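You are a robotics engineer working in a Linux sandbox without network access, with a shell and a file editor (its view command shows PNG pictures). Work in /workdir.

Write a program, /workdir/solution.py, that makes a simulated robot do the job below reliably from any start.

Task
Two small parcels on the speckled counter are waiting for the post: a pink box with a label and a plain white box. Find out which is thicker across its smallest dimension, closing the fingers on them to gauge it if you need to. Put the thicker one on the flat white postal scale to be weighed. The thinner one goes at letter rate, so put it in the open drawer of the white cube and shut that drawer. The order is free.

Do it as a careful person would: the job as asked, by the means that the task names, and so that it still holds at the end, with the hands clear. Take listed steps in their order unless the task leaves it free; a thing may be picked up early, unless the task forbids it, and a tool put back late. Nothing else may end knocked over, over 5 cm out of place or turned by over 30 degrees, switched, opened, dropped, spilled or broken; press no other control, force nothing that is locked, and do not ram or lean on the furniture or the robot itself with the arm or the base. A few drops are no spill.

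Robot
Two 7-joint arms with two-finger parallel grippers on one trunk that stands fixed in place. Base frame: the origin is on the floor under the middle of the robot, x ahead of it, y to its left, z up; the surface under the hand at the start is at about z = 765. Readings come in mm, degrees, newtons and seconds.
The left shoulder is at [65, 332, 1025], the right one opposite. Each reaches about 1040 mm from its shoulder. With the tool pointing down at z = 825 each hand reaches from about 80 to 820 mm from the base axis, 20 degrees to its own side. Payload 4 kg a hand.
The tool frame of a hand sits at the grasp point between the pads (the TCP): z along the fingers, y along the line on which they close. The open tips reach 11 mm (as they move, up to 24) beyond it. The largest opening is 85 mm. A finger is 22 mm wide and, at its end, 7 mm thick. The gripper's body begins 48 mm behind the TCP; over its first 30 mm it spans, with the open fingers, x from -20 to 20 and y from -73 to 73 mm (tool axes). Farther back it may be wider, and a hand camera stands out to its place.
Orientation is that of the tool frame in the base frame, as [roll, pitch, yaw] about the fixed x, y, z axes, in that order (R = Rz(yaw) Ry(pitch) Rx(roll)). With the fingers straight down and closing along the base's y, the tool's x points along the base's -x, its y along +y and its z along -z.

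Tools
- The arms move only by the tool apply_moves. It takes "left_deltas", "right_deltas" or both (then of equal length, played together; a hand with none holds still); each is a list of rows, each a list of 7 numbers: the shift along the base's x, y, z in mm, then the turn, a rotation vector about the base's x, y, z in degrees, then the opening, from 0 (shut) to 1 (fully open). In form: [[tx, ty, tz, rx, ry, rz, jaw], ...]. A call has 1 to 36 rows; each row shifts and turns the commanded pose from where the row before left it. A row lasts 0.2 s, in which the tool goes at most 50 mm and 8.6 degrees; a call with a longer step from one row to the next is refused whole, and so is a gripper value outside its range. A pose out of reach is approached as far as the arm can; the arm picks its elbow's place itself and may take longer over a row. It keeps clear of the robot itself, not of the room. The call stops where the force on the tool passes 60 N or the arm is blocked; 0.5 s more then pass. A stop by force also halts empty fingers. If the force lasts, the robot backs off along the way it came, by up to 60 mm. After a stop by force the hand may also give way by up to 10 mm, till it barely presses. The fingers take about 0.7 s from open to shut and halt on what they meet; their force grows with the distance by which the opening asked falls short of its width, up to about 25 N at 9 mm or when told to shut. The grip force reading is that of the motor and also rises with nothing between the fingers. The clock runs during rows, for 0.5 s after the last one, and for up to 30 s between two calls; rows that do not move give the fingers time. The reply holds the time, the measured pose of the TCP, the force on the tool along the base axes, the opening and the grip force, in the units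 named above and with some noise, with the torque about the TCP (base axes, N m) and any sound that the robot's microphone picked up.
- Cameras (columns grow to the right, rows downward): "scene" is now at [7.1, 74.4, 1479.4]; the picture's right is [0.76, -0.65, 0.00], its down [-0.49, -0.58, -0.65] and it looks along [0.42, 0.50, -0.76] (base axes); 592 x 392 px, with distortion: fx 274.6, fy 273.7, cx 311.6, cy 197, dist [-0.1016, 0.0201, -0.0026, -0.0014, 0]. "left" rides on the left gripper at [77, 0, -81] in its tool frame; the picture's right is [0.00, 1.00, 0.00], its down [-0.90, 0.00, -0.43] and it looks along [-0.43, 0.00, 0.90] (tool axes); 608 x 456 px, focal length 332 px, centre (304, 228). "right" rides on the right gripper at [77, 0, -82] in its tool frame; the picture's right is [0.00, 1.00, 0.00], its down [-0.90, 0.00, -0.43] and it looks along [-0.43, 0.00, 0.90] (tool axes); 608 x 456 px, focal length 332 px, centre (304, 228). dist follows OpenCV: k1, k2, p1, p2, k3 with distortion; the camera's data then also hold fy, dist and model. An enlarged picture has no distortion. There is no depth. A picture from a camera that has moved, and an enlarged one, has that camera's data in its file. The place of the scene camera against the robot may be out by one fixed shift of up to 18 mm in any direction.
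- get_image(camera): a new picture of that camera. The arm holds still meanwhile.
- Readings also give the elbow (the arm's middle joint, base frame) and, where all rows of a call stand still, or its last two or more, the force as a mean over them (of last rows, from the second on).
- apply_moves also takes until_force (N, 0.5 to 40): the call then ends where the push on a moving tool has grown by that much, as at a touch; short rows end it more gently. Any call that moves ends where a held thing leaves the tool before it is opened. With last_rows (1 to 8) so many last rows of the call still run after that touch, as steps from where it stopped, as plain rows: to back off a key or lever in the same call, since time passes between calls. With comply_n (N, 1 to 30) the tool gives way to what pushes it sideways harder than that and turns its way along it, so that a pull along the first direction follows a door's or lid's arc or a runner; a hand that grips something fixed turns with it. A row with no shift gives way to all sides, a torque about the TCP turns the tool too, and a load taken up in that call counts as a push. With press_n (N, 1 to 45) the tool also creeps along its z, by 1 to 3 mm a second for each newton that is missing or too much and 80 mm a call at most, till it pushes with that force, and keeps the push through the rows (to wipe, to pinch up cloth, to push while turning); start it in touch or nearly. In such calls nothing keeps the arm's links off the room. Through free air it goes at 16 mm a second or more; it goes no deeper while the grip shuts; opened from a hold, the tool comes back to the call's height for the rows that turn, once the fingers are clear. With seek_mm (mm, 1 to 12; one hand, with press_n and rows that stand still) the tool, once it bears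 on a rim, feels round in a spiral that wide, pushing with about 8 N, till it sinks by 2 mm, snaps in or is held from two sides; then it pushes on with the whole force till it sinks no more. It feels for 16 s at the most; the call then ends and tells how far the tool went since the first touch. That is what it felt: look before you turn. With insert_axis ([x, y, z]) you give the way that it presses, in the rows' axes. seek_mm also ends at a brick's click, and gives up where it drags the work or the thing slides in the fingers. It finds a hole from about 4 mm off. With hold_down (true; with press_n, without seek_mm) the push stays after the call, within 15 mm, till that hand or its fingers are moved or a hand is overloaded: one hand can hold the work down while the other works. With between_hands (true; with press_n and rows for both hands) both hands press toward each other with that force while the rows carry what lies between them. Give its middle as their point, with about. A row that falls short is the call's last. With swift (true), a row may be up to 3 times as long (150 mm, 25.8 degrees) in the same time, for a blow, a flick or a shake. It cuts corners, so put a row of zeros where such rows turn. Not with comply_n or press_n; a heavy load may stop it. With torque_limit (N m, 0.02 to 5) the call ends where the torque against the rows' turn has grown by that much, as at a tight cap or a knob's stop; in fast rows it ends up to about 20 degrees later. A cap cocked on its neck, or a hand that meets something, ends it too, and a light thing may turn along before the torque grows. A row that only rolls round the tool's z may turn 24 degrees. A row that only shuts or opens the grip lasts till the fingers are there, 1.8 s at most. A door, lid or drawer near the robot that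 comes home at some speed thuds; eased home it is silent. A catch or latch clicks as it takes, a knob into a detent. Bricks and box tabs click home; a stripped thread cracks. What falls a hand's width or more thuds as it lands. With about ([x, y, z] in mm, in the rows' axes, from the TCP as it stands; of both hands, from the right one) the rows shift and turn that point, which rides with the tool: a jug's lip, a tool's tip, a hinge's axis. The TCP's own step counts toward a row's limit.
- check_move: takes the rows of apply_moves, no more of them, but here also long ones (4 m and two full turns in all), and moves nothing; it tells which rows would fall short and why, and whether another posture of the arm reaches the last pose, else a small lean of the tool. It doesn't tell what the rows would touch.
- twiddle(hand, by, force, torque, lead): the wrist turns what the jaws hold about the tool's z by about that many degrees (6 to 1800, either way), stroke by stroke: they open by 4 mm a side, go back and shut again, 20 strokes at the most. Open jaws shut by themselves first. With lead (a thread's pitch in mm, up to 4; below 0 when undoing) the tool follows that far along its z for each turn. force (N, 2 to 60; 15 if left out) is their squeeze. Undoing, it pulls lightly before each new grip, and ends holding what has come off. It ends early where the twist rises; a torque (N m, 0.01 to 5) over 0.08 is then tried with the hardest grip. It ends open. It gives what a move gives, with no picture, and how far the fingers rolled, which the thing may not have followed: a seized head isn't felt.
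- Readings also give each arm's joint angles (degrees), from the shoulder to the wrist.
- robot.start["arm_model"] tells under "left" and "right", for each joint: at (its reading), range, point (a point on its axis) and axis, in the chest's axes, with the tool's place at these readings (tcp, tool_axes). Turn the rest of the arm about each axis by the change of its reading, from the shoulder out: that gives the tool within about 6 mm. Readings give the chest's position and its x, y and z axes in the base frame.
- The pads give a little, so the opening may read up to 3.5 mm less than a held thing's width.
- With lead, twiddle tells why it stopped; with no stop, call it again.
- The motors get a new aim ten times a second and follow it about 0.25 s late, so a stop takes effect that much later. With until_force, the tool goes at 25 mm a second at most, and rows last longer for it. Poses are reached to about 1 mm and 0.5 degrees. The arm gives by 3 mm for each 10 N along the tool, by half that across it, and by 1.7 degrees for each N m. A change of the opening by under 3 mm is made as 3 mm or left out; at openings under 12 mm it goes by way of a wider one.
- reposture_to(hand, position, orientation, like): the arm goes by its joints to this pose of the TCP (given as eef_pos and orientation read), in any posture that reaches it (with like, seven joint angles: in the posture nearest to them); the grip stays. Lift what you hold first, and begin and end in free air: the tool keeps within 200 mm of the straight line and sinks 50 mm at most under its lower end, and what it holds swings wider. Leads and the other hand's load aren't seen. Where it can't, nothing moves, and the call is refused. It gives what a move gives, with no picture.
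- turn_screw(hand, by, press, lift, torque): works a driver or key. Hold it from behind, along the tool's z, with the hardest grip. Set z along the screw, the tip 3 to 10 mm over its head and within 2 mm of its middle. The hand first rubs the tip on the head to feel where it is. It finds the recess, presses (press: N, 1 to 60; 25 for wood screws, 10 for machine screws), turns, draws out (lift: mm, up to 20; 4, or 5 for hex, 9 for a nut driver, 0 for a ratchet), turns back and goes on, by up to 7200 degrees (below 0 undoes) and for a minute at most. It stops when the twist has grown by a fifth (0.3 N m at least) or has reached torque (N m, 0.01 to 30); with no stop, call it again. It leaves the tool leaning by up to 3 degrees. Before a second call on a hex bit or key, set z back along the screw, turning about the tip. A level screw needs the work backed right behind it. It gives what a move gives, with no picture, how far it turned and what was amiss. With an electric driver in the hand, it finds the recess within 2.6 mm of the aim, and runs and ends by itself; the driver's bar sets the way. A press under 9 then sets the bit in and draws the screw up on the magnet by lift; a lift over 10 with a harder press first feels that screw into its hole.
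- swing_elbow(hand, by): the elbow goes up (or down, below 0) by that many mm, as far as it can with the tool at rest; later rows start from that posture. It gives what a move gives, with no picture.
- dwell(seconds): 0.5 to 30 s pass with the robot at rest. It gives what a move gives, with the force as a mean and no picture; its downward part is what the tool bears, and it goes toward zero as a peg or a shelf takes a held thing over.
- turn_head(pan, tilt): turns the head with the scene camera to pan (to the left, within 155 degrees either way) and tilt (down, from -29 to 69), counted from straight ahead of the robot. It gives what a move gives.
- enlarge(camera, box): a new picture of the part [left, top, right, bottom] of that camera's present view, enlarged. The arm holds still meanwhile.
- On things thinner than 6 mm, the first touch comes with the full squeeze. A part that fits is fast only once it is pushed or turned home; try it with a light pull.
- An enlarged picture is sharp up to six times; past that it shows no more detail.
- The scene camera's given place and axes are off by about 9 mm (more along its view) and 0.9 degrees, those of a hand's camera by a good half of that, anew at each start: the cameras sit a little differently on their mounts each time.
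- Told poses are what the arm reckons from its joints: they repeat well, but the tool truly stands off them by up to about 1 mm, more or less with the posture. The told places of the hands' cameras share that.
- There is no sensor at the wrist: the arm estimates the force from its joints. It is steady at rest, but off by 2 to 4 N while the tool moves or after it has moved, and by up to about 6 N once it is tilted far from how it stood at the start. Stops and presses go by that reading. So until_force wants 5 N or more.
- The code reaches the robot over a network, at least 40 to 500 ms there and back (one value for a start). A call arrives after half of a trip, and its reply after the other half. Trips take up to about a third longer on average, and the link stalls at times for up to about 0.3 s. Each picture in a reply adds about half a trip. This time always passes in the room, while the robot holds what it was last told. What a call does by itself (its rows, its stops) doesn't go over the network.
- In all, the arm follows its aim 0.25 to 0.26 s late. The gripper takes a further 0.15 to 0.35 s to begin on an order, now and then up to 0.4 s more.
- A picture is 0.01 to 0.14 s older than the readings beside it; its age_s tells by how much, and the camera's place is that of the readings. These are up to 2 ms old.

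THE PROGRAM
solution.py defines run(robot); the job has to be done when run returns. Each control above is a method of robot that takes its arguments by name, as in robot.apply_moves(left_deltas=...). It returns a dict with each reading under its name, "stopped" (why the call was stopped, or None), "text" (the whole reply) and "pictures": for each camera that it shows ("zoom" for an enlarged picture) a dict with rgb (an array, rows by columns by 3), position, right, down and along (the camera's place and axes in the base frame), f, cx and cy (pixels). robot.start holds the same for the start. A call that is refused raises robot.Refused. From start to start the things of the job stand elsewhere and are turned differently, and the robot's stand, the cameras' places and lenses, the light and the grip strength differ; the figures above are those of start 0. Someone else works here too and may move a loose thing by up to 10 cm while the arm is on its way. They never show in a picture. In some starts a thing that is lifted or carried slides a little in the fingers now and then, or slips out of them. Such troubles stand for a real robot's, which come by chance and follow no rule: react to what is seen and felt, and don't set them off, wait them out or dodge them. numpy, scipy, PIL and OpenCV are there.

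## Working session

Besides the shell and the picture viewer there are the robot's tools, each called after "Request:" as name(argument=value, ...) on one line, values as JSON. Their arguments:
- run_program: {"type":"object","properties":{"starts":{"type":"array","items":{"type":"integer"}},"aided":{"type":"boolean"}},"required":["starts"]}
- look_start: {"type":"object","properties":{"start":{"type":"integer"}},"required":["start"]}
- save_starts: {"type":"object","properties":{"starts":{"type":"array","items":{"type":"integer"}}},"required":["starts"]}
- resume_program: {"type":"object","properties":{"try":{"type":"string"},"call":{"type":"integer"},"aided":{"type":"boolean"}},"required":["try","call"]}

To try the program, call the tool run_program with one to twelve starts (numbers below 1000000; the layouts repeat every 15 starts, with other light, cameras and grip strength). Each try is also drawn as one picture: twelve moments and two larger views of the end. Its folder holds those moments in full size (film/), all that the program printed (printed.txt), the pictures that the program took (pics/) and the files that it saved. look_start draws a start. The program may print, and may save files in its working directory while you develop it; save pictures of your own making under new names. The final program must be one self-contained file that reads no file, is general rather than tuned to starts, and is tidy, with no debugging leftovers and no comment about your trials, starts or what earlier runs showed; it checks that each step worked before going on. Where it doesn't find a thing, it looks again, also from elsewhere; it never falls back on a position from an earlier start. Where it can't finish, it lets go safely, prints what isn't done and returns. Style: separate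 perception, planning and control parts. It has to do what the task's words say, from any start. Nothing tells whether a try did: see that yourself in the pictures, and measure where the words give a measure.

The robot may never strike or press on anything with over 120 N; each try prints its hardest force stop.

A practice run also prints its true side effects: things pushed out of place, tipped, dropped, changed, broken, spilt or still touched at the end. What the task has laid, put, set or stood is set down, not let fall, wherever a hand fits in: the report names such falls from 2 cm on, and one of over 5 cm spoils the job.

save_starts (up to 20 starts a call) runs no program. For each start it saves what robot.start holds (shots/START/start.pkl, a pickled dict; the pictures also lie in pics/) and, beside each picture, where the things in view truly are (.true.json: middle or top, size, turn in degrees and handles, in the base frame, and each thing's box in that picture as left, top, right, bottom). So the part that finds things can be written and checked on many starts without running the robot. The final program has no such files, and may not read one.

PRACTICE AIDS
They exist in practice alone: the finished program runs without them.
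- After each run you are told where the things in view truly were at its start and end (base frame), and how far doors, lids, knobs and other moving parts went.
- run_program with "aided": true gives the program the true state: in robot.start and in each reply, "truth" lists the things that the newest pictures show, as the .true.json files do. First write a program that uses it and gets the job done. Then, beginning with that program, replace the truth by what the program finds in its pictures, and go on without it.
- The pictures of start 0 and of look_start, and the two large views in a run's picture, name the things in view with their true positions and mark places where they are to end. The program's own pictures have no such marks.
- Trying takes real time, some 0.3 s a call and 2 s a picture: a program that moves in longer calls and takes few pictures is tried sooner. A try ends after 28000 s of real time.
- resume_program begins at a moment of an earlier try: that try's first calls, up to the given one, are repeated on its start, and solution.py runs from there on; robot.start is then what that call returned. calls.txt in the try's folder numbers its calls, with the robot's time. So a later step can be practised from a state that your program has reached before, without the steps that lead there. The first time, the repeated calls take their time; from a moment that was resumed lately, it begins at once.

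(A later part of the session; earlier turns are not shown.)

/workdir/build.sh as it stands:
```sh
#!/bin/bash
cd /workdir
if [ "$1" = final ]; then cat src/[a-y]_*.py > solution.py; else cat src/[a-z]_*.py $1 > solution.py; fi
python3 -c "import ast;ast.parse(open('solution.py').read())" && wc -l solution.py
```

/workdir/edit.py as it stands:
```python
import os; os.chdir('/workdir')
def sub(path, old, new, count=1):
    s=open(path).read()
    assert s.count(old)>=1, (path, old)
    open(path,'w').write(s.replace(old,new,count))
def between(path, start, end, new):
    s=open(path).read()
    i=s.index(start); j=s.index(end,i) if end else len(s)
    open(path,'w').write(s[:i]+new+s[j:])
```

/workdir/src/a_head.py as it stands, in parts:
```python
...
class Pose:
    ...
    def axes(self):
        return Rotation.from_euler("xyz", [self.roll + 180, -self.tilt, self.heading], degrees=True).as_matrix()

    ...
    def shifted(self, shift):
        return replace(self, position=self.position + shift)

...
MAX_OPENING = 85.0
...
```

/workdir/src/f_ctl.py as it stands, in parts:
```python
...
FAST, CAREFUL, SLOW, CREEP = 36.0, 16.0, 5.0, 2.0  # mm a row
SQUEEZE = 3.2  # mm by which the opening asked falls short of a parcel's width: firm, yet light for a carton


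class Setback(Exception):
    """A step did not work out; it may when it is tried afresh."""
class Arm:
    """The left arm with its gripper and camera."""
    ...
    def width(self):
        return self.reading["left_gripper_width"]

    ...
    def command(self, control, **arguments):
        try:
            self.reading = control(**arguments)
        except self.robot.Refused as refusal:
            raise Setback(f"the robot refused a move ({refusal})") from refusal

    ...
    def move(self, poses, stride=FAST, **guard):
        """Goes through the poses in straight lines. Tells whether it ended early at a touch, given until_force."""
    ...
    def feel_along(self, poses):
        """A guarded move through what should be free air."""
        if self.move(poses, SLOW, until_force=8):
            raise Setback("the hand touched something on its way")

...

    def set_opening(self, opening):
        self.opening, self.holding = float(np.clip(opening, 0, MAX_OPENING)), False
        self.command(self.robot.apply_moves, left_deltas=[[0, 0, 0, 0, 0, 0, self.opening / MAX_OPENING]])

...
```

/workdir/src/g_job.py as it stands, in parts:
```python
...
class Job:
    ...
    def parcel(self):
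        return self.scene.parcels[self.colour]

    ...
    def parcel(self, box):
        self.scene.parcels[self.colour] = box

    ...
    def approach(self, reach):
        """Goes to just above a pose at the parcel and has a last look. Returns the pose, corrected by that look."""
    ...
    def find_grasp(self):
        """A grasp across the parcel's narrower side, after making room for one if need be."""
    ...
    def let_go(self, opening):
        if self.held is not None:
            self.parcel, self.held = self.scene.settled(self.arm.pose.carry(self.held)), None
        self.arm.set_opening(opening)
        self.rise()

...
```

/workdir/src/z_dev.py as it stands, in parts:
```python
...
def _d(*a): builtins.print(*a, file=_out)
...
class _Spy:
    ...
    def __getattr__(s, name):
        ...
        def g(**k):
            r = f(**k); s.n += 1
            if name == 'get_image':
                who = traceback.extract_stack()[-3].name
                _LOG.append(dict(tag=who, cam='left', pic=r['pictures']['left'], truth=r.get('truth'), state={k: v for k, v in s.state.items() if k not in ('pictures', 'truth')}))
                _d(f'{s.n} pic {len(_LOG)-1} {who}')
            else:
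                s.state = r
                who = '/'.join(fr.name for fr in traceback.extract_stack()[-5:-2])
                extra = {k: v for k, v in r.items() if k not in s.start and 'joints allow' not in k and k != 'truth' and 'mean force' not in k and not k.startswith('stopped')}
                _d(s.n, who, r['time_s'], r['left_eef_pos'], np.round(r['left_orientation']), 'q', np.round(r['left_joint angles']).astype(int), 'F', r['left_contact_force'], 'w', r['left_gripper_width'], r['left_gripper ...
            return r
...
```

```bash
cd /workdir && for d in runs/016_*; do echo == $d; grep "@@" $d/out.txt | cut -c4-; done
```

```text
== runs/016_start11
pink short 0.00: 60.5/0.0 60.5/0.2 60.5/0.1 | 60.5/0.1 | 60.5/0.0
pink short 0.25: 60.5/0.0 60.5/0.1 60.5/0.2 | 60.5/0.0 | 60.5/0.0
pink short 0.50: 59.6/1.5 59.6/1.7 59.6/1.6 | 60.0/0.5 | 60.0/0.2
pink short 0.75: 59.6/2.2 59.6/3.1 59.6/3.0 | 60.0/1.2 | 60.0/0.6
pink short 1.00: 59.6/2.3 59.6/2.6 59.6/2.5 | 60.0/0.7 | 59.6/2.8
pink short 1.25: 59.6/4.0 59.6/4.6 59.6/3.5 | 59.6/1.3 | 59.6/3.3
pink short 1.50: 59.6/4.1 59.6/4.1 59.6/3.8 | 59.6/4.5 | 59.6/4.0
pink short 1.75: 59.6/4.6 59.6/4.6 59.6/4.2 | 59.6/4.7 | 59.6/4.2
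pink short 2.00: 59.6/4.5 59.6/4.3 59.6/4.1 | 59.6/5.0 | 59.6/4.7
pink short 2.25: 60.0/0.0 58.0/0.0 58.0/0.0 | 58.0/0.2 | 58.0/0.1
pink short 2.50: 58.0/0.0 58.0/0.0 58.0/0.0 | 58.0/0.0 | 58.0/0.1
pink short 2.75: 57.3/0.3 57.3/0.1 57.3/0.6 | 57.3/0.7 | 57.3/0.1
pink short 3.00: 57.3/0.0 57.3/0.0 57.3/0.0 | 57.3/0.2 | 57.3/0.0
pink short 3.25: 57.3/0.0 57.3/0.0 57.3/0.0 | 57.3/0.2 | 57.3/0.1
pink short 3.50: 57.3/0.1 57.3/0.1 57.3/0.0 | 57.3/0.0 | 57.3/0.1
pink short 3.75: 56.8/2.6 56.8/2.4 56.8/2.4 | 56.8/0.8 | 57.3/0.6
pink short 4.00: 56.8/3.2 56.8/2.3 56.8/2.6 | 56.8/1.1 | 56.8/2.6
pink short 4.25: 56.8/3.2 56.8/3.8 56.8/3.7 | 56.8/4.3 | 56.8/2.1
pink short 4.50: 56.8/3.4 56.8/2.7 56.8/3.8 | 56.8/3.6 | 56.8/3.9
white short 3.2 from 53.5: 49.2/10.2 | 49.2/9.0 | 49.2/9.0 | 49.2/9.5 | 49.2/9.2 | 49.2/9.0 | 49.2/8.5 | 49.2/9.0
white short 3.2 from 65: 49.2/8.6 | 49.2/9.4 | 49.2/9.0 | 49.2/9.0 | 49.2/8.9 | 49.2/9.0 | 49.2/8.6 | 49.2/9.1
white short 2.8 from 53.5: 49.2/9.0 | 49.2/8.5 | 49.2/8.8 | 49.2/9.0 | 49.2/8.9 | 49.2/9.3 | 49.2/8.5 | 49.2/8.1
white short 3.8 from 53.5: 49.2/12.0 | 49.2/12.3 | 49.2/12.4 | 49.2/12.3 | 49.2/11.9 | 49.2/12.5 | 49.2/12.0 | 49.2/12.5
white short 1.0 from 53.5: 49.9/1.1 | 49.7/3.0 | 49.9/0.8 | 49.7/3.2 | 49.9/1.0 | 49.7/3.2 | 49.9/1.4 | 49.7/3.4
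white short 1.3 from 53.5: 49.7/3.8 | 49.7/4.0 | 49.7/4.7 | 49.7/4.7 | 49.9/1.8 | 49.7/3.5 | 49.7/4.6 | 49.7/4.3
white short 2.5 from 53.5: 49.2/7.3 | 49.2/9.8 | 49.7/6.2 | 49.2/7.9 | 49.2/10.6 | 49.7/6.2 | 49.2/10.3 | 49.7/6.3
== runs/016_start12
pink short 0.00: 60.4/0.1 60.4/0.1 60.4/0.1 | 60.4/0.1 | 60.4/0.0
pink short 0.25: 60.4/0.1 60.4/0.1 60.4/0.0 | 60.4/0.1 | 60.4/0.0
pink short 0.50: 60.0/1.8 60.0/1.8 60.0/1.7 | 60.0/1.0 | 60.0/0.4
pink short 0.75: 59.6/2.6 59.6/3.0 59.6/2.5 | 60.0/0.8 | 60.0/0.2
pink short 1.00: 59.6/2.7 59.6/2.7 59.6/3.2 | 60.0/1.5 | 59.6/2.9
pink short 1.25: 59.6/4.1 59.6/4.2 59.6/4.3 | 59.6/4.1 | 60.0/1.6
pink short 1.50: 59.2/14.0 59.6/5.1 59.6/4.7 | 59.6/4.4 | 59.6/3.9
pink short 1.75: 59.6/4.6 59.6/4.4 59.6/3.8 | 59.6/4.2 | 59.6/3.8
pink short 2.00: 58.0/0.0 58.4/0.3 58.4/0.6 | 58.4/0.0 | 58.4/0.0
pink short 2.25: 58.4/0.0 58.4/0.1 58.4/0.1 | 58.0/2.1 | 58.4/0.1
pink short 2.50: 58.0/3.2 58.0/3.0 58.0/2.5 | 58.4/0.6 | 58.0/2.7
pink short 2.75: 58.4/1.1 58.4/1.3 58.4/0.9 | 58.0/2.8 | 58.4/0.8
pink short 3.00: 58.0/3.3 58.0/2.6 58.0/2.8 | 58.0/3.9 | 58.0/4.1
pink short 3.25: 58.0/3.4 58.0/3.7 58.0/4.4 | 58.0/4.0 | 58.0/3.9
pink short 3.50: 66.4/0.7 57.6/2.9 57.6/2.4 | 57.6/3.4 | 57.6/4.4
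pink short 3.75: 57.6/4.1 57.6/3.9 57.6/3.8 | 57.2/4.6 | 57.2/4.1
pink short 4.00: 57.2/4.7 57.2/4.3 57.2/4.3 | 57.2/4.5 | 57.2/4.0
pink short 4.25: 55.2/32.9 56.4/0.8 56.4/0.2 | 56.4/0.2 | 56.4/0.0
pink short 4.50: 56.4/2.9 56.4/2.0 56.4/2.9 | 56.4/1.2 | 56.0/2.7
white short 3.2 from 53.5: 49.2/12.0 | 49.2/11.8 | 49.2/12.0 | 49.2/11.6 | 49.2/12.0 | 49.2/11.5 | 49.2/11.8 | 49.2/11.6
white short 3.2 from 65: 49.2/11.4 | 49.2/11.3 | 49.2/12.1 | 49.2/11.6 | 49.2/11.2 | 49.2/12.1 | 49.2/11.5 | 49.2/11.7
white short 2.8 from 53.5: 49.2/10.1 | 49.2/9.0 | 49.2/8.3 | 49.2/8.1 | 49.2/8.3 | 49.2/8.2 | 49.2/8.7 | 49.2/9.2
white short 3.8 from 53.5: 49.2/12.1 | 49.2/12.9 | 49.2/15.6 | 49.2/14.9 | 49.2/15.1 | 49.2/15.6 | 49.2/15.4 | 49.2/15.0
white short 1.0 from 53.5: 50.0/1.4 | 49.6/3.5 | 50.0/1.3 | 49.6/3.1 | 50.0/0.8 | 49.6/3.1 | 50.0/0.8 | 49.6/3.1
white short 1.3 from 53.5: 49.6/3.3 | 49.6/4.4 | 49.6/4.3 | 49.6/4.3 | 49.6/4.6 | 49.6/3.7 | 49.6/4.2 | 49.6/4.3
white short 2.5 from 53.5: 49.6/7.3 | 49.2/10.3 | 49.2/9.7 | 49.2/10.2 | 49.2/11.1 | 49.2/10.1 | 49.2/9.3 | 49.2/10.9
== runs/016_start4
pink short 0.00: 60.4/0.0 60.4/0.0 60.4/0.1 | 60.4/0.0 | 60.4/0.0
pink short 0.25: 60.4/0.1 60.4/0.0 60.4/0.1 | 60.4/0.1 | 60.4/0.1
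pink short 0.50: 60.1/1.2 60.1/1.2 60.1/1.8 | 60.1/0.3 | 60.1/0.1
pink short 0.75: 60.1/2.3 60.1/1.7 60.1/2.0 | 60.1/0.8 | 60.1/0.5
pink short 1.00: 60.1/2.5 60.1/2.6 60.1/2.4 | 60.1/1.0 | 59.7/2.6
pink short 1.25: 59.7/3.6 59.7/3.2 59.7/3.3 | 59.7/3.7 | 59.7/4.0
pink short 1.50: 59.7/3.7 59.7/3.8 59.7/4.1 | 59.7/4.2 | 59.7/3.2
pink short 1.75: 59.7/4.1 59.7/3.7 59.7/4.2 | 59.7/3.4 | 59.7/3.1
pink short 2.00: 59.7/5.7 59.7/5.5 59.7/6.1 | 59.7/4.7 | 59.7/5.4
pink short 2.25: 59.1/9.7 59.7/4.6 59.7/4.9 | 59.7/5.2 | 59.7/7.1
pink short 2.50: 59.1/9.1 59.1/9.3 59.1/8.7 | 59.1/8.8 | 59.7/5.0
pink short 2.75: 59.7/7.0 59.7/7.0 59.7/6.7 | 59.7/7.8 | 59.7/7.2
pink short 3.00: 59.7/7.4 59.7/8.1 59.7/7.7 | 59.7/7.5 | 59.7/7.1
pink short 3.25: 59.7/7.1 59.7/7.6 59.7/7.1 | 59.1/10.2 | 59.7/7.8
pink short 3.50: 59.1/10.2 59.1/10.0 59.1/10.3 | 59.1/10.9 | 59.1/10.1
pink short 3.75: 59.1/9.8 59.1/10.1 59.1/10.3 | 59.1/10.5 | 59.1/10.2
pink short 4.00: 59.1/11.4 59.1/11.0 59.1/11.3 | 59.1/12.2 | 59.1/12.5
pink short 4.25: 59.1/14.2 59.1/14.5 59.1/14.0 | 59.1/12.4 | 59.1/13.5
pink short 4.50: 59.1/14.5 59.1/13.7 59.1/14.1 | 59.1/14.0 | 59.1/13.7
white short 3.2 from 53.5: 49.2/9.5 | 49.2/7.8 | 49.2/7.8 | 49.2/7.7 | 49.2/7.1 | 49.2/7.4 | 49.2/7.7 | 49.2/6.9
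white short 3.2 from 65: 49.2/7.3 | 49.2/7.1 | 49.2/7.1 | 49.2/6.6 | 49.2/7.1 | 49.2/7.5 | 49.2/7.2 | 49.2/7.3
white short 2.8 from 53.5: 49.2/7.4 | 49.2/7.5 | 49.2/7.4 | 49.2/7.1 | 49.2/7.7 | 49.2/6.9 | 49.2/7.0 | 49.2/7.0
white short 3.8 from 53.5: 49.2/10.4 | 49.2/10.0 | 49.2/10.6 | 49.2/10.3 | 49.2/10.2 | 49.2/10.1 | 49.2/10.1 | 49.2/10.4
white short 1.0 from 53.5: 49.5/3.4 | 50.2/0.7 | 49.5/2.3 | 50.2/0.8 | 49.5/2.6 | 50.2/0.4 | 49.5/2.5 | 50.2/1.3
white short 1.3 from 53.5: 49.5/2.6 | 49.5/3.3 | 49.5/3.0 | 49.5/3.9 | 49.5/3.7 | 49.5/4.2 | 49.5/3.9 | 49.5/3.9
white short 2.5 from 53.5: 49.2/6.6 | 49.2/8.7 | 49.5/5.3 | 49.2/6.9 | 49.2/8.0 | 49.5/4.9 | 49.2/6.3 | 49.2/8.9
== runs/016_start9
pink short 0.00: 60.5/0.1 60.5/0.0 60.5/0.2 | 60.5/0.1 | 60.5/0.2
pink short 0.25: 60.5/0.1 60.5/0.0 60.5/0.0 | 60.5/0.1 | 60.5/0.1
pink short 0.50: 60.1/1.3 60.1/2.3 60.1/2.0 | 60.1/1.1 | 60.1/0.0
pink short 0.75: 59.6/2.1 59.6/2.4 59.6/2.3 | 60.1/1.2 | 60.1/0.3
pink short 1.00: 59.6/2.5 59.6/2.2 59.6/2.0 | 60.1/0.8 | 59.6/2.2
pink short 1.25: 59.6/3.4 59.6/2.6 59.6/3.3 | 59.6/2.9 | 59.6/2.9
pink short 1.50: 59.6/3.1 59.6/3.6 59.6/3.1 | 59.6/3.2 | 59.6/3.3
pink short 1.75: 64.5/1.8 58.8/29.3 59.6/4.0 | 59.6/3.9 | 59.6/3.8
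pink short 2.00: 59.6/4.7 59.6/4.8 59.6/4.6 | 59.2/13.3 | 59.6/3.9
pink short 2.25: 59.6/4.6 59.6/4.8 59.6/4.7 | 59.2/8.5 | 59.6/5.0
pink short 2.50: 59.2/8.3 59.2/7.6 59.2/7.9 | 59.2/7.9 | 59.2/8.1
pink short 2.75: 59.2/7.3 59.2/8.5 59.2/7.3 | 59.2/7.7 | 59.2/7.9
pink short 3.00: 59.2/7.3 59.2/7.1 59.2/7.1 | 59.2/6.7 | 59.2/6.9
pink short 3.25: 59.2/9.1 59.2/8.6 59.2/8.8 | 59.2/9.3 | 59.2/8.6
pink short 3.50: 59.2/9.6 59.2/9.6 59.2/9.6 | 59.2/9.6 | 59.2/9.3
pink short 3.75: 59.2/10.7 59.2/10.9 59.2/10.9 | 58.8/12.4 | 58.8/12.2
pink short 4.00: 59.2/11.4 59.2/11.8 59.2/11.2 | 58.8/13.8 | 58.8/12.2
pink short 4.25: 58.8/14.8 58.8/14.3 58.8/14.6 | 58.8/13.6 | 58.8/13.2
pink short 4.50: 58.8/13.4 58.8/12.3 58.8/12.5 | 58.8/12.9 | 58.8/13.0
white short 3.2 from 53.5: 49.1/11.2 | 49.1/9.1 | 49.1/10.4 | 49.1/9.9 | 49.1/9.6 | 49.1/9.9 | 49.1/9.5 | 49.1/9.6
white short 3.2 from 65: 49.1/9.4 | 49.1/9.6 | 49.1/9.7 | 49.1/10.0 | 49.1/9.2 | 49.1/9.5 | 49.1/9.6 | 49.1/9.2
white short 2.8 from 53.5: 49.1/8.0 | 49.1/7.1 | 49.1/6.9 | 49.1/6.7 | 49.1/6.7 | 49.1/6.3 | 49.1/7.0 | 49.1/7.3
white short 3.8 from 53.5: 48.7/13.2 | 48.7/13.3 | 48.7/12.6 | 48.7/13.6 | 48.7/12.7 | 49.1/11.1 | 49.1/11.6 | 49.1/11.8
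white short 1.0 from 53.5: 50.0/0.9 | 49.6/3.0 | 50.0/0.8 | 49.6/2.2 | 50.0/0.8 | 49.6/2.9 | 50.0/0.8 | 49.6/2.3
white short 1.3 from 53.5: 49.6/2.4 | 49.6/3.6 | 49.6/2.8 | 49.6/3.2 | 49.6/3.6 | 49.6/3.2 | 49.6/3.2 | 49.6/3.7
white short 2.5 from 53.5: 49.1/5.9 | 49.1/8.4 | 49.1/8.6 | 49.1/9.0 | 49.1/7.4 | 49.1/7.6 | 49.1/7.9 | 49.1/8.2
```

```bash
cd /workdir && for d in runs/00[89]_* runs/01[0-3]*; do echo -n "${d#runs/}: $(grep -m1 'find_parcel' $d/out.txt | sed -E 's/.*\] \[([^]]*)\].*/\1/') | $(grep 'find_parcel' $d/out.txt | sed -n 2p| sed -E 's/.*\] \[([^]]*)\].*/\1/') :: "; grep -E "grip/(gauge/)?set_opening" $d/out.txt | sed -E 's/^[0-9]+ (\S+) .* w ([0-9.]+) ([0-9.]+) .*/\1 \2 \3/' | awk '$2>54.5 && $2<62.5 && $3>0.45 {printf "%s%s/%s ", ($1 ~ /gauge/ ? "" : "*"), $2, $3}'; echo; done | cut -c1-200
```

```text
008_start0: 60.2 90.1 23.6 | 48.4 88.2 99.  :: 59.3/6.5 
008_start1: 60.2 89.6 23.5 | 47.8 88.2 99.9 :: 59.8/6.7 *59.8/3.8 
008_start2: 60.2 88.7 24.5 | 48.3 88.9 98.8 :: 59.2/9.0 
009_start10: 59.9 88.6 24.1 | 48.5 88.6 98.8 :: *59.5/6.5 *59.2/7.2 
009_start11: 60.5 89.  24.  | 48.2 88.4 98.8 :: 
009_start12: 59.9 88.9 24.  | 48.3 88.3 99.5 :: *59.2/8.7 
009_start13: 59.5 90.3 24.  | 48.2 87.7 98.9 :: *59.1/7.0 *59.1/10.2 *59.1/10.3 
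009_start14: 59.4 89.2 23.8 | 48.6 88.2 98.9 :: *59.5/4.3 
009_start3: 60.9 90.  24.3 | 48.3 88.5 98.7 :: 
009_start4: 60.  89.1 24.3 | 48.5 87.9 99.1 :: *59.7/8.2 *59.7/8.1 
009_start5: 60.2 89.2 24.  | 48.7 88.8 98.7 :: *59.6/5.7 
009_start6: 60.4 89.6 23.9 | 48.4 88.5 98.4 :: 
009_start7: 60.4 89.7 24.1 | 48.7 88.1 98.9 :: 
009_start8: 59.8 89.7 23.6 | 48.3 88.1 98.8 :: *59.6/6.1 
009_start9: 60.5 89.5 23.8 | 48.4 88.8 99.3 :: 
010_start12: 59.9 88.9 23.8 | 48.4 88.3 99.5 :: *59.2/9.2 *59.2/10.4 
010_start14: 59.6 89.  23.7 | 48.3 88.4 99.  :: *59.1/7.9 *59.5/4.4 *59.5/7.6 *59.5/5.0 
010_start2: 60. 89. 24. | 48.2 88.9 98.8 :: 
010_start22: 60.1 89.6 24.3 | 49.  88.2 98.9 :: *59.7/6.6 *59.3/6.2 
010_start29: 59.4 89.3 23.5 | 48.6 88.5 98.2 :: *59.2/10.6 *59.2/9.9 
010_start7: 60.2 89.8 24.2 | 48.8 88.1 98.8 :: 
010_start8: 59.8 89.8 23.5 | 48.3 88.  98.9 :: *59.2/6.9 *59.6/6.3 
010_start9: 60.4 89.4 23.9 | 48.5 88.7 99.  :: 
011_start0: 60.2 89.8 23.6 | 48.3 87.8 99.4 :: 60.0/1.1 59.7/5.8 *59.7/5.3 59.3/6.7 59.7/6.8 *59.7/3.4 59.3/7.1 
011_start10: 60.  89.  23.4 | 48.4 88.5 98.9 :: 60.0/1.4 59.2/8.5 60.0/1.8 *59.5/6.0 60.0/1.7 *59.2/6.6 
011_start12: 60.  88.9 23.7 | 48.4 88.3 99.5 :: 60.0/1.8 *59.2/8.6 
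011_start2: 59.9 88.6 24.8 | 48.3 88.4 99.  :: 60.2/1.1 59.2/11.2 *59.2/7.6 
011_start7: 60.4 90.  24.2 | 48.7 88.4 98.8 :: 59.3/11.7 59.3/9.4 
011_start9: 60.5 89.3 23.8 | 49.  88.9 98.6 :: 59.2/10.6 59.2/11.8 59.2/11.5 59.2/11.6 59.6/9.4 
012_start0: 60.3 90.  23.6 | 48.7 88.  99.  :: 59.3/7.2 59.7/6.6 *59.7/3.3 59.3/6.6 59.3/6.1 60.0/0.7 59.3/5.3 
012_start10: 60.  88.9 23.8 | 48.3 88.4 99.  :: 60.0/1.1 59.2/9.2 *59.5/6.3 60.0/1.7 *59.2/7.0 60.0/0.6 59.2/11.5 *59.2/6.8 59.2/10.4 *59.5/7.0 60.0/1.1 59.2/9.2 *59.5/6.4 59.2/9.9 *59.2/6.7 60.0/1.1 
012_start12: 60.  88.9 23.7 | 48.4 88.2 99.4 :: 60.0/1.8 *59.2/9.8 60.0/1.8 *59.6/8.8 60.0/0.6 59.2/14.3 60.0/1.3 58.8/16.2 60.0/1.8 *59.2/9.2 
012_start2: 60.4 89.3 23.5 | 48.2 89.1 98.6 :: 59.2/10.0 59.5/9.1 59.2/8.0 59.2/8.2 59.2/8.3 
012_start4: 60.3 89.  24.  | 48.4 88.  99.2 :: 59.1/12.3 59.1/11.4 59.1/12.7 59.1/12.0 59.1/10.7 59.1/9.7 59.1/12.5 
012_start7: 60.4 89.9 24.2 | 48.8 88.1 98.9 :: 59.3/11.3 59.3/9.7 60.0/0.7 59.3/12.9 59.3/12.1 59.3/11.5 
013_start1: 60.1 89.6 23.5 | 47.7 87.4 99.6 :: 59.0/8.4 60.1/1.5 59.0/8.7 60.1/1.2 59.0/8.9 60.1/1.2 59.0/8.9 59.0/8.1 59.0/8.4 60.1/1.0 59.8/8.8 *59.8/5.0 
013_start13: 59.7 89.8 23.9 | 48.2 87.8 98.7 :: 59.9/2.1 *59.1/9.1 59.9/1.8 *59.1/9.3 59.9/1.9 *59.1/10.4 59.9/1.5 58.8/14.4 59.9/1.3 58.8/14.1 59.9/1.3 58.8/14.4 59.6/2.5 *59.1/10.0 59.6/1.8 *59.1/9.
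013_start14: 59.5 89.1 23.9 | 48.6 88.2 99.  :: 60.1/1.3 59.1/11.8 *59.5/7.8 60.1/1.0 59.1/12.0 *59.1/7.7 60.1/1.1 59.1/11.9 *59.1/8.3 60.1/1.6 *59.5/5.2 62.4/0.5 60.1/1.2 59.1/12.3 *59.1/8.0 60.1/2.0
013_start3: 61.  89.9 24.1 | 48.  88.8 98.6 :: 59.3/7.9 59.7/7.6 59.7/8.6 59.3/8.1 59.3/8.6 59.3/7.4 59.3/8.2 59.3/8.0 
013_start5: 60.3 89.2 24.1 | 48.7 88.9 99.  :: 59.1/8.5 59.1/7.2 59.1/8.1 59.6/7.0 *59.6/5.0 59.1/7.4 59.1/7.3 59.1/7.5 59.1/7.0 59.9/0.5 59.1/7.7 
013_start8: 59.8 89.8 23.8 | 48.2 87.9 98.8 :: 60.1/1.2 59.2/11.3 *59.6/7.3 60.1/1.8 *59.6/6.9 60.1/2.1 *59.2/7.3 59.6/2.4 *59.2/7.3 60.1/1.9 *59.6/7.1 
```

```bash
cd /workdir && python3 - <<'E'
from edit import *
sub('src/f_ctl.py','''SQUEEZE = 3.2  # mm by which the opening asked falls short of a parcel's width: firm, yet light for a carton
''','''TAP = 0.35     # mm by which each tap of the fingers closes further than the one before
SQUEEZE = 3.2  # mm by which the opening asked falls short of a parcel's width: firm, yet light for a carton
''')
between('src/f_ctl.py','    def set_opening(',None,'''    def set_opening(self, *openings):
        jaws = np.clip(np.array(openings) / MAX_OPENING, 0, 1).tolist()
        self.opening, self.holding = jaws[-1] * MAX_OPENING, False
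        self.command(self.robot.apply_moves, left_deltas=[[0, 0, 0, 0, 0, 0, jaw] for jaw in jaws])

    def close_to(self, opening):
        """Closes the fingers by way of a wider opening, since they make no small changes."""
        self.set_opening(opening + 7, opening)

    def gauge(self, expected):
        """Taps something about this wide, ever closer, till the fingers just bear on it, and tells its width.

        Fingers that stop between a light touch and a firm grip can chatter and dent a carton; fine taps avoid that.
        """
        for opening in np.arange(expected + 3.5, expected - 6, -TAP):
            self.close_to(opening)
            if self.grip_force > 1.3:
                return (self.width + opening) / 2 + 0.5
        raise Setback("the fingers closed on nothing")

    def grip(self, expected):
        self.close_to(self.gauge(expected) - SQUEEZE)
        if self.grip_force < 2.5:
            raise Setback("the fingers did not take hold")
        self.holding = True
''')
sub('src/z_dev.py','traceback.extract_stack()[-5:-2]','traceback.extract_stack()[-6:-2]')
E
cat > test_grip.py <<'E'


# ---- test only: repeated grips, off centre and askew ----
_rng = np.random.default_rng(5)
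_gauge = Arm.gauge
def _g(self, expected):
    n = self.robot.n; w = _gauge(self, expected); self._info = f'{self.robot.n - n} taps, {self.width}/{self.grip_force} est {w:.2f}'; return w
Arm.gauge = _g
def _steps(self):
    arm = self.arm
    for self.colour in ('pink', 'white'):
        arm.feel_along([self.approach(self.find_grasp())])
        base = arm.pose
        for i in range(9):
            arm.grip(self.parcel.size[0] + _rng.uniform(-.5, .5))
            _d(f'@@ {self.colour}', arm._info, f'-> {arm.width}/{arm.grip_force}', arm.reading.get('heard', ''))
            arm.set_opening(arm.width + 18)
            arm.move([replace(base.shifted(base.axes[:, 1] * _rng.uniform(-1.7, 1.7)), heading=base.heading + _rng.uniform(-2, 2))], SLOW)
        self.let_go(80)
    return []
Job.steps = _steps
E
./build.sh test_grip.py
```

```text
1668 solution.py
```

Request:
run_program(starts=[0,1,4,9,12,13], aided=true)

```text
start 0: the program ran to its end; ended at 60 s after 21 calls; force stops 0; side effects: none; picture: runs/017_start0/film.png
truly, at the start (base frame, mm): tag pack middle [632.0, 198.0, 815.0], turned 122.0 degrees; postal scale pan top [710.0, 429.0, 783.0], turned 0.0 degrees; clip box middle [458.0, 324.0, 777.0], turned 116.0 degrees; white cube lower drawer compartment top [481.0, 822.0, 786.0], turned -90.0 degrees; white cube lower drawer middle [463.0, 822.0, 835.0], slid to 200.0 (shut 0.0, open 225.0); white backdrop board middle [490.0, -154.0, 767.0], turned 3.0 degrees
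truly, at the end (base frame, mm): tag pack middle [632.0, 198.0, 815.0], turned 122.0 degrees; postal scale pan top [710.0, 429.0, 783.0], turned 0.0 degrees; clip box middle [531.0, 305.0, 777.0], turned 116.0 degrees; white cube lower drawer middle [463.0, 822.0, 835.0], slid to 200.0 (shut 0.0, open 225.0); postal scale middle [710.0, 411.0, 774.0], turned 0.0 degrees; sewing machine start button middle [557.0, -710.0, 950.0], slid to -0.0 (shut 0.0, open 3.0)
truly, parts that move: white cube lower drawer slides from 0 (shut) to 225 (open) mm: 200 at the start, 200 to 200 on the way, 200 at the end; postal scale tare button slides from 0 (shut) to 2 (open) mm: -0 at the start, -0 to -0 on the way, -0 at the end; white cube upper drawer slides from 0 (shut) to 225 (open) mm: 0 at the start, 0 to 0 on the way, 0 at the end; sewing machine start button slides from 0 (shut) to 3 (open) mm: -0 at the start, -0 to -0 on the way, -0 at the end
Not done: finding and comparing the parcels, nor any of the rest (it is not where it was).

start 1: the program ran to its end; ended at 481 s after 268 calls; force stops 0; side effects: none; picture: runs/017_start1/film.png
truly, at the start (base frame, mm): tag pack middle [595.0, 74.0, 815.0], turned 93.0 degrees; postal scale pan top [660.0, 351.0, 783.0], turned 0.0 degrees; clip box middle [433.0, 465.0, 777.0], turned -63.0 degrees; white cube lower drawer compartment top [431.0, 822.0, 786.0], turned -90.0 degrees; white cube lower drawer middle [413.0, 822.0, 835.0], slid to 200.0 (shut 0.0, open 225.0); beaded wooden stand middle [630.0, 810.0, 1179.0], turned 0.0 degrees; white cube upper drawer middle [613.0, 822.0, 995.0], slid to 0.0 (shut 0.0, open 225.0); postal scale tare button middle [715.0, 247.0, 784.0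], slid to -0.0 (shut 0.0, open 2.0); label printer middle [615.0, 835.0, 1276.0], turned -55.0 degrees; white backdrop board middle [440.0, -232.0, 767.0], turned 3.0 degrees; postal scale middle [660.0, 333.0, 774.0], turned 0.0 degrees
truly, at the end (base frame, mm): tag pack middle [595.0, 71.0, 815.0], turned 92.0 degrees; postal scale pan top [660.0, 351.0, 783.0], turned 0.0 degrees; clip box middle [434.0, 463.0, 777.0], turned -64.0 degrees; white cube lower drawer middle [413.0, 822.0, 835.0], slid to 200.0 (shut 0.0, open 225.0); postal scale tare button middle [715.0, 247.0, 784.0], slid to -0.0 (shut 0.0, open 2.0); postal scale middle [660.0, 333.0, 774.0], turned 0.0 degrees; sewing machine start button middle [507.0, -710.0, 950.0], slid to -0.0 (shut 0.0, open 3.0); white backdrop board middle [440.0, -232.0, 767.0], turned 3.0 degrees
truly, parts that move: white cube lower drawer slides from 0 (shut) to 225 (open) mm: 200 at the start, 200 to 200 on the way, 200 at the end; white cube upper drawer slides from 0 (shut) to 225 (open) mm: 0 at the start, 0 to 0 on the way, 0 at the end; postal scale tare button slides from 0 (shut) to 2 (open) mm: -0 at the start, -0 to -0 on the way, -0 at the end; white desk upper corner drawer slides from 0 (shut) to 268 (open) mm: 0 at the start, 0 to 0 on the way, 0 at the end; white desk lower corner drawer slides from 0 (shut) to 268 (open) mm: 0 at the start, 0 to 0 on the way, 0 at the end; sewing machine start button slides from 0 (shut) to 3 (open) mm: -0 at the start, -0 to -0 on the way, -0 at the end

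start 4: the program ran to its end; ended at 512 s after 284 calls; force stops 0; side effects: none; picture: runs/017_start4/film.png
truly, at the start (base frame, mm): tag pack middle [423.0, 147.0, 815.0], turned -113.0 degrees; postal scale pan top [610.0, 348.0, 783.0], turned 0.0 degrees; clip box middle [384.0, 372.0, 777.0], turned -128.0 degrees; white cube lower drawer compartment top [431.0, 772.0, 786.0], turned -90.0 degrees; white cube lower drawer middle [413.0, 772.0, 835.0], slid to 200.0 (shut 0.0, open 225.0); white backdrop board middle [390.0, -235.0, 767.0], turned 3.0 degrees; scrunchie middle [180.0, 650.0, 738.0], turned 52.0 degrees; white cube upper drawer middle [613.0, 772.0, 995.0], slid to 0.0 (shut 0.0, open 225.0); beaded wooden stand middle [630.0, 760.0, 1179.0], turned 0.0 degrees; postal scale middle [610.0, 330.0, 774.0], turned 0.0 degrees; scrunchie middle [180.0, 750.0, 738.0], turned 1.0 degrees
truly, at the end (base frame, mm): tag pack middle [423.0, 149.0, 815.0], turned -114.0 degrees; postal scale pan top [610.0, 348.0, 783.0], turned 0.0 degrees; clip box middle [384.0, 372.0, 777.0], turned -129.0 degrees; white cube lower drawer middle [413.0, 772.0, 835.0], slid to 200.0 (shut 0.0, open 225.0); postal scale middle [610.0, 330.0, 774.0], turned 0.0 degrees; white backdrop board middle [390.0, -235.0, 767.0], turned 3.0 degrees
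truly, parts that move: white cube lower drawer slides from 0 (shut) to 225 (open) mm: 200 at the start, 200 to 200 on the way, 200 at the end; white cube upper drawer slides from 0 (shut) to 225 (open) mm: 0 at the start, 0 to 0 on the way, 0 at the end; postal scale tare button slides from 0 (shut) to 2 (open) mm: -0 at the start, -0 to -0 on the way, -0 at the end; white desk upper corner drawer slides from 0 (shut) to 268 (open) mm: 0 at the start, 0 to 0 on the way, 0 at the end; white desk lower corner drawer slides from 0 (shut) to 268 (open) mm: 0 at the start, 0 to 0 on the way, 0 at the end

start 9: the program ran to its end; ended at 512 s after 295 calls; force stops 0; side effects: none; picture: runs/017_start9/film.png
truly, at the start (base frame, mm): tag pack middle [412.0, 241.0, 815.0], turned 100.0 degrees; postal scale pan top [660.0, 384.0, 783.0], turned 0.0 degrees; clip box middle [414.0, 500.0, 777.0], turned -122.0 degrees; white cube lower drawer middle [413.0, 872.0, 835.0], slid to 200.0 (shut 0.0, open 225.0); white backdrop board middle [440.0, -199.0, 767.0], turned 3.0 degrees; label printer print button middle [611.0, 790.0, 1272.0], slid to -0.0 (shut 0.0, open 3.0)
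truly, at the end (base frame, mm): tag pack middle [412.0, 237.0, 815.0], turned 100.0 degrees; clip box middle [414.0, 500.0, 777.0], turned -122.0 degrees; white cube lower drawer middle [413.0, 872.0, 835.0], slid to 200.0 (shut 0.0, open 225.0); sewing machine reverse button middle [507.0, -660.0, 985.0], slid to -0.0 (shut 0.0, open 3.0); sewing machine start button middle [507.0, -660.0, 950.0], slid to -0.0 (shut 0.0, open 3.0); postal scale middle [660.0, 366.0, 774.0], turned 0.0 degrees; sewing machine needle bar middle [556.0, -675.0, 899.0], slid to 0.3 (shut 0.0, open 20.0); white backdrop board middle [440.0, -199.0, 767.0], turned 3.0 degrees; sewing machine bobbin door middle [442.0, -675.0, 806.0], turned to 0.0 degrees (shut 0.0, open 92.0); sewing machine presser foot middle [571.0, -675.0, 877.0], slid to 0.1 (shut 0.0, open 12.0); leather bookmark middle [320.0, -670.0, 766.0], turned -90.0 degrees
truly, parts that move: white cube lower drawer slides from 0 (shut) to 225 (open) mm: 200 at the start, 200 to 200 on the way, 200 at the end; label printer print button slides from 0 (shut) to 3 (open) mm: -0 at the start, -0 to -0 on the way, -0 at the end; postal scale tare button slides from 0 (shut) to 2 (open) mm: -0 at the start, -0 to -0 on the way, -0 at the end; white cube upper drawer slides from 0 (shut) to 225 (open) mm: 0 at the start, 0 to 0 on the way, 0 at the end; white desk upper corner drawer slides from 0 (shut) to 268 (open) mm: 0 at the start, 0 to 0 on the way, 0 at the end; white desk lower corner drawer slides from 0 (shut) to 268 (open) mm: 0 at the start, 0 to 0 on the way, 0 at the end; sewing machine reverse button slides from 0 (shut) to 3 (open) mm: -0 at the start, -0 to -0 on the way, -0 at the end; sewing machine start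 button slides from 0 (shut) to 3 (open) mm: -0 at the start, -0 to -0 on the way, -0 at the end

start 12: the program ran to its end; ended at 536 s after 276 calls; force stops 0; side effects: none; picture: runs/017_start12/film.png
truly, at the start (base frame, mm): tag pack middle [345.0, 62.0, 815.0], turned -144.0 degrees; postal scale pan top [660.0, 216.0, 783.0], turned 0.0 degrees; clip box middle [399.0, 384.0, 777.0], turned -123.0 degrees; white cube lower drawer compartment top [431.0, 822.0, 786.0], turned -90.0 degrees; white cube lower drawer middle [413.0, 822.0, 835.0], slid to 200.0 (shut 0.0, open 225.0); beaded wooden stand middle [630.0, 810.0, 1179.0], turned 0.0 degrees; postal scale middle [660.0, 198.0, 774.0], turned 0.0 degrees; white cube upper drawer middle [613.0, 822.0, 995.0], slid to 0.0 (shut 0.0, open 225.0); postal scale tare button middle [715.0, 112.0, 784.0], slid to -0.0 (shut 0.0, open 2.0)
truly, at the end (base frame, mm): tag pack middle [343.0, 61.0, 815.0], turned -145.0 degrees; postal scale pan top [660.0, 216.0, 783.0], turned 0.0 degrees; clip box middle [397.0, 381.0, 777.0], turned -123.0 degrees; white cube lower drawer middle [413.0, 822.0, 835.0], slid to 200.0 (shut 0.0, open 225.0); white backdrop board middle [440.0, -367.0, 767.0], turned 3.0 degrees; sewing machine start button middle [507.0, -710.0, 950.0], slid to -0.0 (shut 0.0, open 3.0); postal scale middle [660.0, 198.0, 774.0], turned 0.0 degrees
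truly, parts that move: white cube lower drawer slides from 0 (shut) to 225 (open) mm: 200 at the start, 200 to 200 on the way, 200 at the end; white cube upper drawer slides from 0 (shut) to 225 (open) mm: 0 at the start, 0 to 0 on the way, 0 at the end; postal scale tare button slides from 0 (shut) to 2 (open) mm: -0 at the start, -0 to -0 on the way, -0 at the end; white desk upper corner drawer slides from 0 (shut) to 268 (open) mm: 0 at the start, 0 to 0 on the way, 0 at the end; sewing machine start button slides from 0 (shut) to 3 (open) mm: -0 at the start, -0 to -0 on the way, -0 at the end

start 13: the program ran to its end; ended at 444 s after 265 calls; force stops 0; side effects: none; picture: runs/017_start13/film.png
truly, at the start (base frame, mm): tag pack middle [507.0, 109.0, 815.0], turned -40.0 degrees; postal scale pan top [660.0, 327.0, 783.0], turned 0.0 degrees; clip box middle [443.0, 455.0, 777.0], turned 137.0 degrees; white cube lower drawer compartment top [431.0, 872.0, 786.0], turned -90.0 degrees; white cube lower drawer middle [413.0, 872.0, 835.0], slid to 200.0 (shut 0.0, open 225.0); white backdrop board middle [440.0, -256.0, 767.0], turned 3.0 degrees
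truly, at the end (base frame, mm): tag pack middle [507.0, 109.0, 815.0], turned -40.0 degrees; postal scale pan top [660.0, 327.0, 783.0], turned 0.0 degrees; clip box middle [443.0, 455.0, 777.0], turned 136.0 degrees; white cube lower drawer middle [413.0, 872.0, 835.0], slid to 200.0 (shut 0.0, open 225.0); postal scale middle [660.0, 309.0, 774.0], turned 0.0 degrees; sewing machine start button middle [507.0, -660.0, 950.0], slid to -0.0 (shut 0.0, open 3.0); white backdrop board middle [440.0, -256.0, 767.0], turned 3.0 degrees; sewing machine needle bar middle [556.0, -675.0, 899.0], slid to 0.3 (shut 0.0, open 20.0); sewing machine bobbin door middle [442.0, -675.0, 806.0], turned to 0.0 degrees (shut 0.0, open 92.0); sewing machine presser foot middle [571.0, -675.0, 877.0], slid to 0.1 (shut 0.0, open 12.0); leather bookmark middle [320.0, -670.0, 766.0], turned -90.0 degrees
truly, parts that move: white cube lower drawer slides from 0 (shut) to 225 (open) mm: 200 at the start, 200 to 200 on the way, 200 at the end; postal scale tare button slides from 0 (shut) to 2 (open) mm: -0 at the start, -0 to -0 on the way, -0 at the end; white desk upper corner drawer slides from 0 (shut) to 268 (open) mm: 0 at the start, 0 to 0 on the way, 0 at the end; white desk lower corner drawer slides from 0 (shut) to 268 (open) mm: 0 at the start, 0 to 0 on the way, 0 at the end; sewing machine start button slides from 0 (shut) to 3 (open) mm: -0 at the start, -0 to -0 on the way, -0 at the end; sewing machine needle bar slides from 0 (shut) to 20 (open) mm: 0.3 at the start, 0.3 to 0.3 on the way, 0.3 at the end; sewing machine bobbin door turns from 0 (shut) to 92 (open) degrees: 0 at the start, 0 to 0 on the way, 0 at the end; sewing machine presser foot slides from 0 (shut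) to 12 (open) mm: 0.1 at the start, 0.1 to 0.1 on the way, 0.1 at the end
```

```bash
cd /workdir && for d in runs/017_*; do echo == $d; grep -E "@@|Not done|Trace" $d/out.txt | cut -c4- | paste - - ; done; grep -E "close_to" runs/017_start12/out.txt | head -14 | sed -E 's/ \[.* w / w /'
```

```text
== runs/017_start0
Not done: finding and comparing the parcels, nor any of the rest (it is not where it was).	
== runs/017_start1
pink 15 taps, 60.1/1.7 est 60.03 -> 59.8/6.8 	pink 14 taps, 60.1/1.7 est 59.95 -> 59.8/7.1 
pink 12 taps, 60.1/1.4 est 60.36 -> 59.8/6.6 	pink 14 taps, 60.5/2.3 est 60.50 -> 60.1/6.4 
pink 14 taps, 60.1/1.6 est 60.02 -> 59.8/6.7 	pink 13 taps, 60.5/2.1 est 60.60 -> 60.5/6.6 
pink 14 taps, 60.1/1.7 est 60.14 -> 59.8/6.8 	pink 13 taps, 60.1/2.0 est 60.11 -> 59.8/6.6 
pink 14 taps, 60.5/2.3 est 60.34 -> 60.1/7.0 	white 9 taps, 49.7/2.1 est 49.86 -> 49.3/6.1 
white 8 taps, 50.4/2.1 est 50.29 -> 50.0/6.4 	white 6 taps, 50.0/1.5 est 50.30 -> 49.3/6.4 
white 8 taps, 50.0/2.4 est 50.14 -> 49.7/6.2 	white 8 taps, 50.0/2.0 est 50.08 -> 49.7/6.3 
white 5 taps, 50.4/1.4 est 50.58 -> 50.0/6.2 	white 5 taps, 50.4/1.8 est 50.71 -> 50.0/5.7 
white 6 taps, 50.0/2.4 est 50.09 -> 49.7/7.0 	white 7 taps, 50.0/1.7 est 50.33 -> 49.7/6.6 
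== runs/017_start12
pink 15 taps, 60.0/2.3 est 59.99 -> 59.2/9.0 	pink 13 taps, 59.6/2.4 est 59.88 -> 59.2/11.8 
pink 14 taps, 60.0/3.0 est 59.97 -> 59.2/11.9 	pink 13 taps, 60.4/1.5 est 60.64 -> 60.0/9.0 
pink 12 taps, 60.0/1.4 est 60.33 -> 59.2/9.6 	pink 13 taps, 60.4/2.3 est 60.56 -> 60.0/11.3 
pink 14 taps, 59.6/3.2 est 59.90 -> 59.2/11.7 	pink 12 taps, 60.0/2.1 est 60.25 -> 59.2/9.2 
pink 12 taps, 60.4/2.0 est 60.65 -> 60.0/8.2 	white 10 taps, 50.0/2.0 est 50.14 -> 49.2/9.9 
white 8 taps, 50.4/2.7 est 50.59 -> 50.0/9.5 	white 9 taps, 49.6/2.7 est 49.88 -> 49.2/11.9 
white 10 taps, 50.0/1.4 est 50.09 -> 49.6/9.3 	white 8 taps, 50.0/2.2 est 50.39 -> 49.6/8.9 
white 6 taps, 50.4/1.8 est 50.71 -> 50.0/9.3 	white 8 taps, 50.0/2.0 est 50.29 -> 49.6/8.8 
white 7 taps, 50.0/2.7 est 50.22 -> 49.6/11.1 	white 9 taps, 50.0/2.3 est 50.28 -> 49.6/9.3 
== runs/017_start13
pink 13 taps, 59.6/1.8 est 59.83 -> 59.1/9.7 	pink 11 taps, 59.9/2.0 est 60.07 -> 59.1/9.6 
pink 10 taps, 59.9/1.7 est 60.31 -> 59.6/6.5 	pink 12 taps, 60.5/1.7 est 60.55 -> 59.9/7.5 
pink 11 taps, 59.9/1.4 est 60.14 -> 59.1/7.4 	pink 13 taps, 60.5/3.2 est 60.30 -> 59.9/9.7 
pink 12 taps, 59.9/2.1 est 60.09 -> 59.1/9.1 	pink 12 taps, 59.6/1.5 est 59.74 -> 59.1/9.4 
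pink 11 taps, 60.5/2.1 est 60.57 -> 59.6/9.7 	white 10 taps, 49.6/2.5 est 49.90 -> 49.3/9.0 
white 8 taps, 50.4/1.4 est 50.56 -> 49.6/9.3 	white 9 taps, 50.1/1.7 est 50.10 -> 49.3/9.9 
white 10 taps, 50.1/1.8 est 50.11 -> 49.3/9.0 	white 8 taps, 50.1/1.5 est 50.40 -> 49.6/7.2 
white 7 taps, 50.4/2.1 est 50.50 -> 49.6/8.5 	white 7 taps, 50.4/1.6 est 50.63 -> 49.6/6.6 
white 8 taps, 50.1/2.1 est 50.06 -> 49.3/9.5 	white 10 taps, 50.1/3.2 est 50.12 -> 49.6/9.9 
== runs/017_start4
pink 14 taps, 60.1/1.5 est 60.32 -> 59.1/9.0 	pink 14 taps, 59.7/2.5 est 59.86 -> 59.1/10.3 
pink 14 taps, 60.1/2.4 est 60.13 -> 59.7/9.1 	pink 14 taps, 60.4/2.1 est 60.57 -> 60.1/8.5 
pink 14 taps, 60.1/2.5 est 60.14 -> 59.1/8.3 	pink 13 taps, 60.4/2.3 est 60.67 -> 60.1/8.3 
pink 15 taps, 60.1/2.7 est 60.08 -> 59.7/9.0 	pink 14 taps, 59.7/3.0 est 59.86 -> 59.1/8.2 
pink 14 taps, 60.4/2.5 est 60.41 -> 60.1/8.4 	white 10 taps, 49.5/1.7 est 49.88 -> 49.2/10.2 
white 8 taps, 50.5/1.4 est 50.64 -> 50.2/7.8 	white 8 taps, 50.2/1.5 est 50.35 -> 49.2/8.6 
white 10 taps, 50.2/2.7 est 50.19 -> 49.5/8.1 	white 10 taps, 50.2/2.8 est 50.13 -> 49.5/7.9 
white 5 taps, 50.5/1.7 est 50.93 -> 50.2/7.5 	white 7 taps, 50.5/1.9 est 50.71 -> 50.2/8.5 
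white 8 taps, 50.2/2.5 est 50.14 -> 49.5/8.1 	white 9 taps, 50.2/2.2 est 50.38 -> 49.5/8.0 
== runs/017_start9
pink 16 taps, 59.6/2.4 est 59.77 -> 59.2/10.3 	pink 14 taps, 59.6/2.1 est 59.86 -> 59.2/8.9 
pink 13 taps, 60.1/1.5 est 60.35 -> 59.6/8.2 	pink 14 taps, 60.5/1.5 est 60.67 -> 60.1/7.6 
pink 14 taps, 59.6/1.8 est 59.93 -> 59.2/9.4 	pink 13 taps, 60.9/2.1 est 60.96 -> 60.5/7.5 
pink 15 taps, 60.1/2.5 est 60.13 -> 59.2/7.8 	pink 14 taps, 60.1/2.0 est 60.10 -> 59.2/10.8 
pink 14 taps, 60.1/2.2 est 60.31 -> 59.6/9.7 	white 11 taps, 49.6/1.6 est 49.92 -> 49.1/9.6 
white 10 taps, 50.4/2.0 est 50.40 -> 49.6/9.5 	white 9 taps, 50.0/2.0 est 50.24 -> 49.1/9.3 
white 11 taps, 49.6/1.9 est 49.88 -> 49.1/9.6 	white 10 taps, 50.0/2.4 est 50.20 -> 49.1/9.6 
white 7 taps, 50.4/1.7 est 50.69 -> 49.6/6.9 	white 9 taps, 50.0/1.5 est 50.28 -> 49.6/6.6 
white 8 taps, 50.0/1.8 est 50.21 -> 49.6/9.6 	white 10 taps, 50.4/2.4 est 50.47 -> 50.0/9.5 
21 _g/gauge/close_to/set_opening 68.2 w 64.4 0.1  
22 _g/gauge/close_to/set_opening 70.2 w 63.2 0.1  
23 _g/gauge/close_to/set_opening 72.3 w 63.2 0.1  
24 _g/gauge/close_to/set_opening 74.2 w 63.2 0.0  
25 _g/gauge/close_to/set_opening 76.1 w 62.4 0.1  
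26 _g/gauge/close_to/set_opening 77.9 w 62.8 0.1  
27 _g/gauge/close_to/set_opening 79.5 w 61.6 0.0  
28 _g/gauge/close_to/set_opening 81.3 w 61.6 0.0  
29 _g/gauge/close_to/set_opening 83.3 w 61.6 0.0  
30 _g/gauge/close_to/set_opening 85.1 w 60.8 0.1  
31 _g/gauge/close_to/set_opening 86.9 w 60.8 0.1  
32 _g/gauge/close_to/set_opening 88.7 w 60.0 0.9  
33 _g/gauge/close_to/set_opening 90.5 w 60.0 0.1  
34 _g/gauge/close_to/set_opening 92.5 w 60.0 0.0  
```

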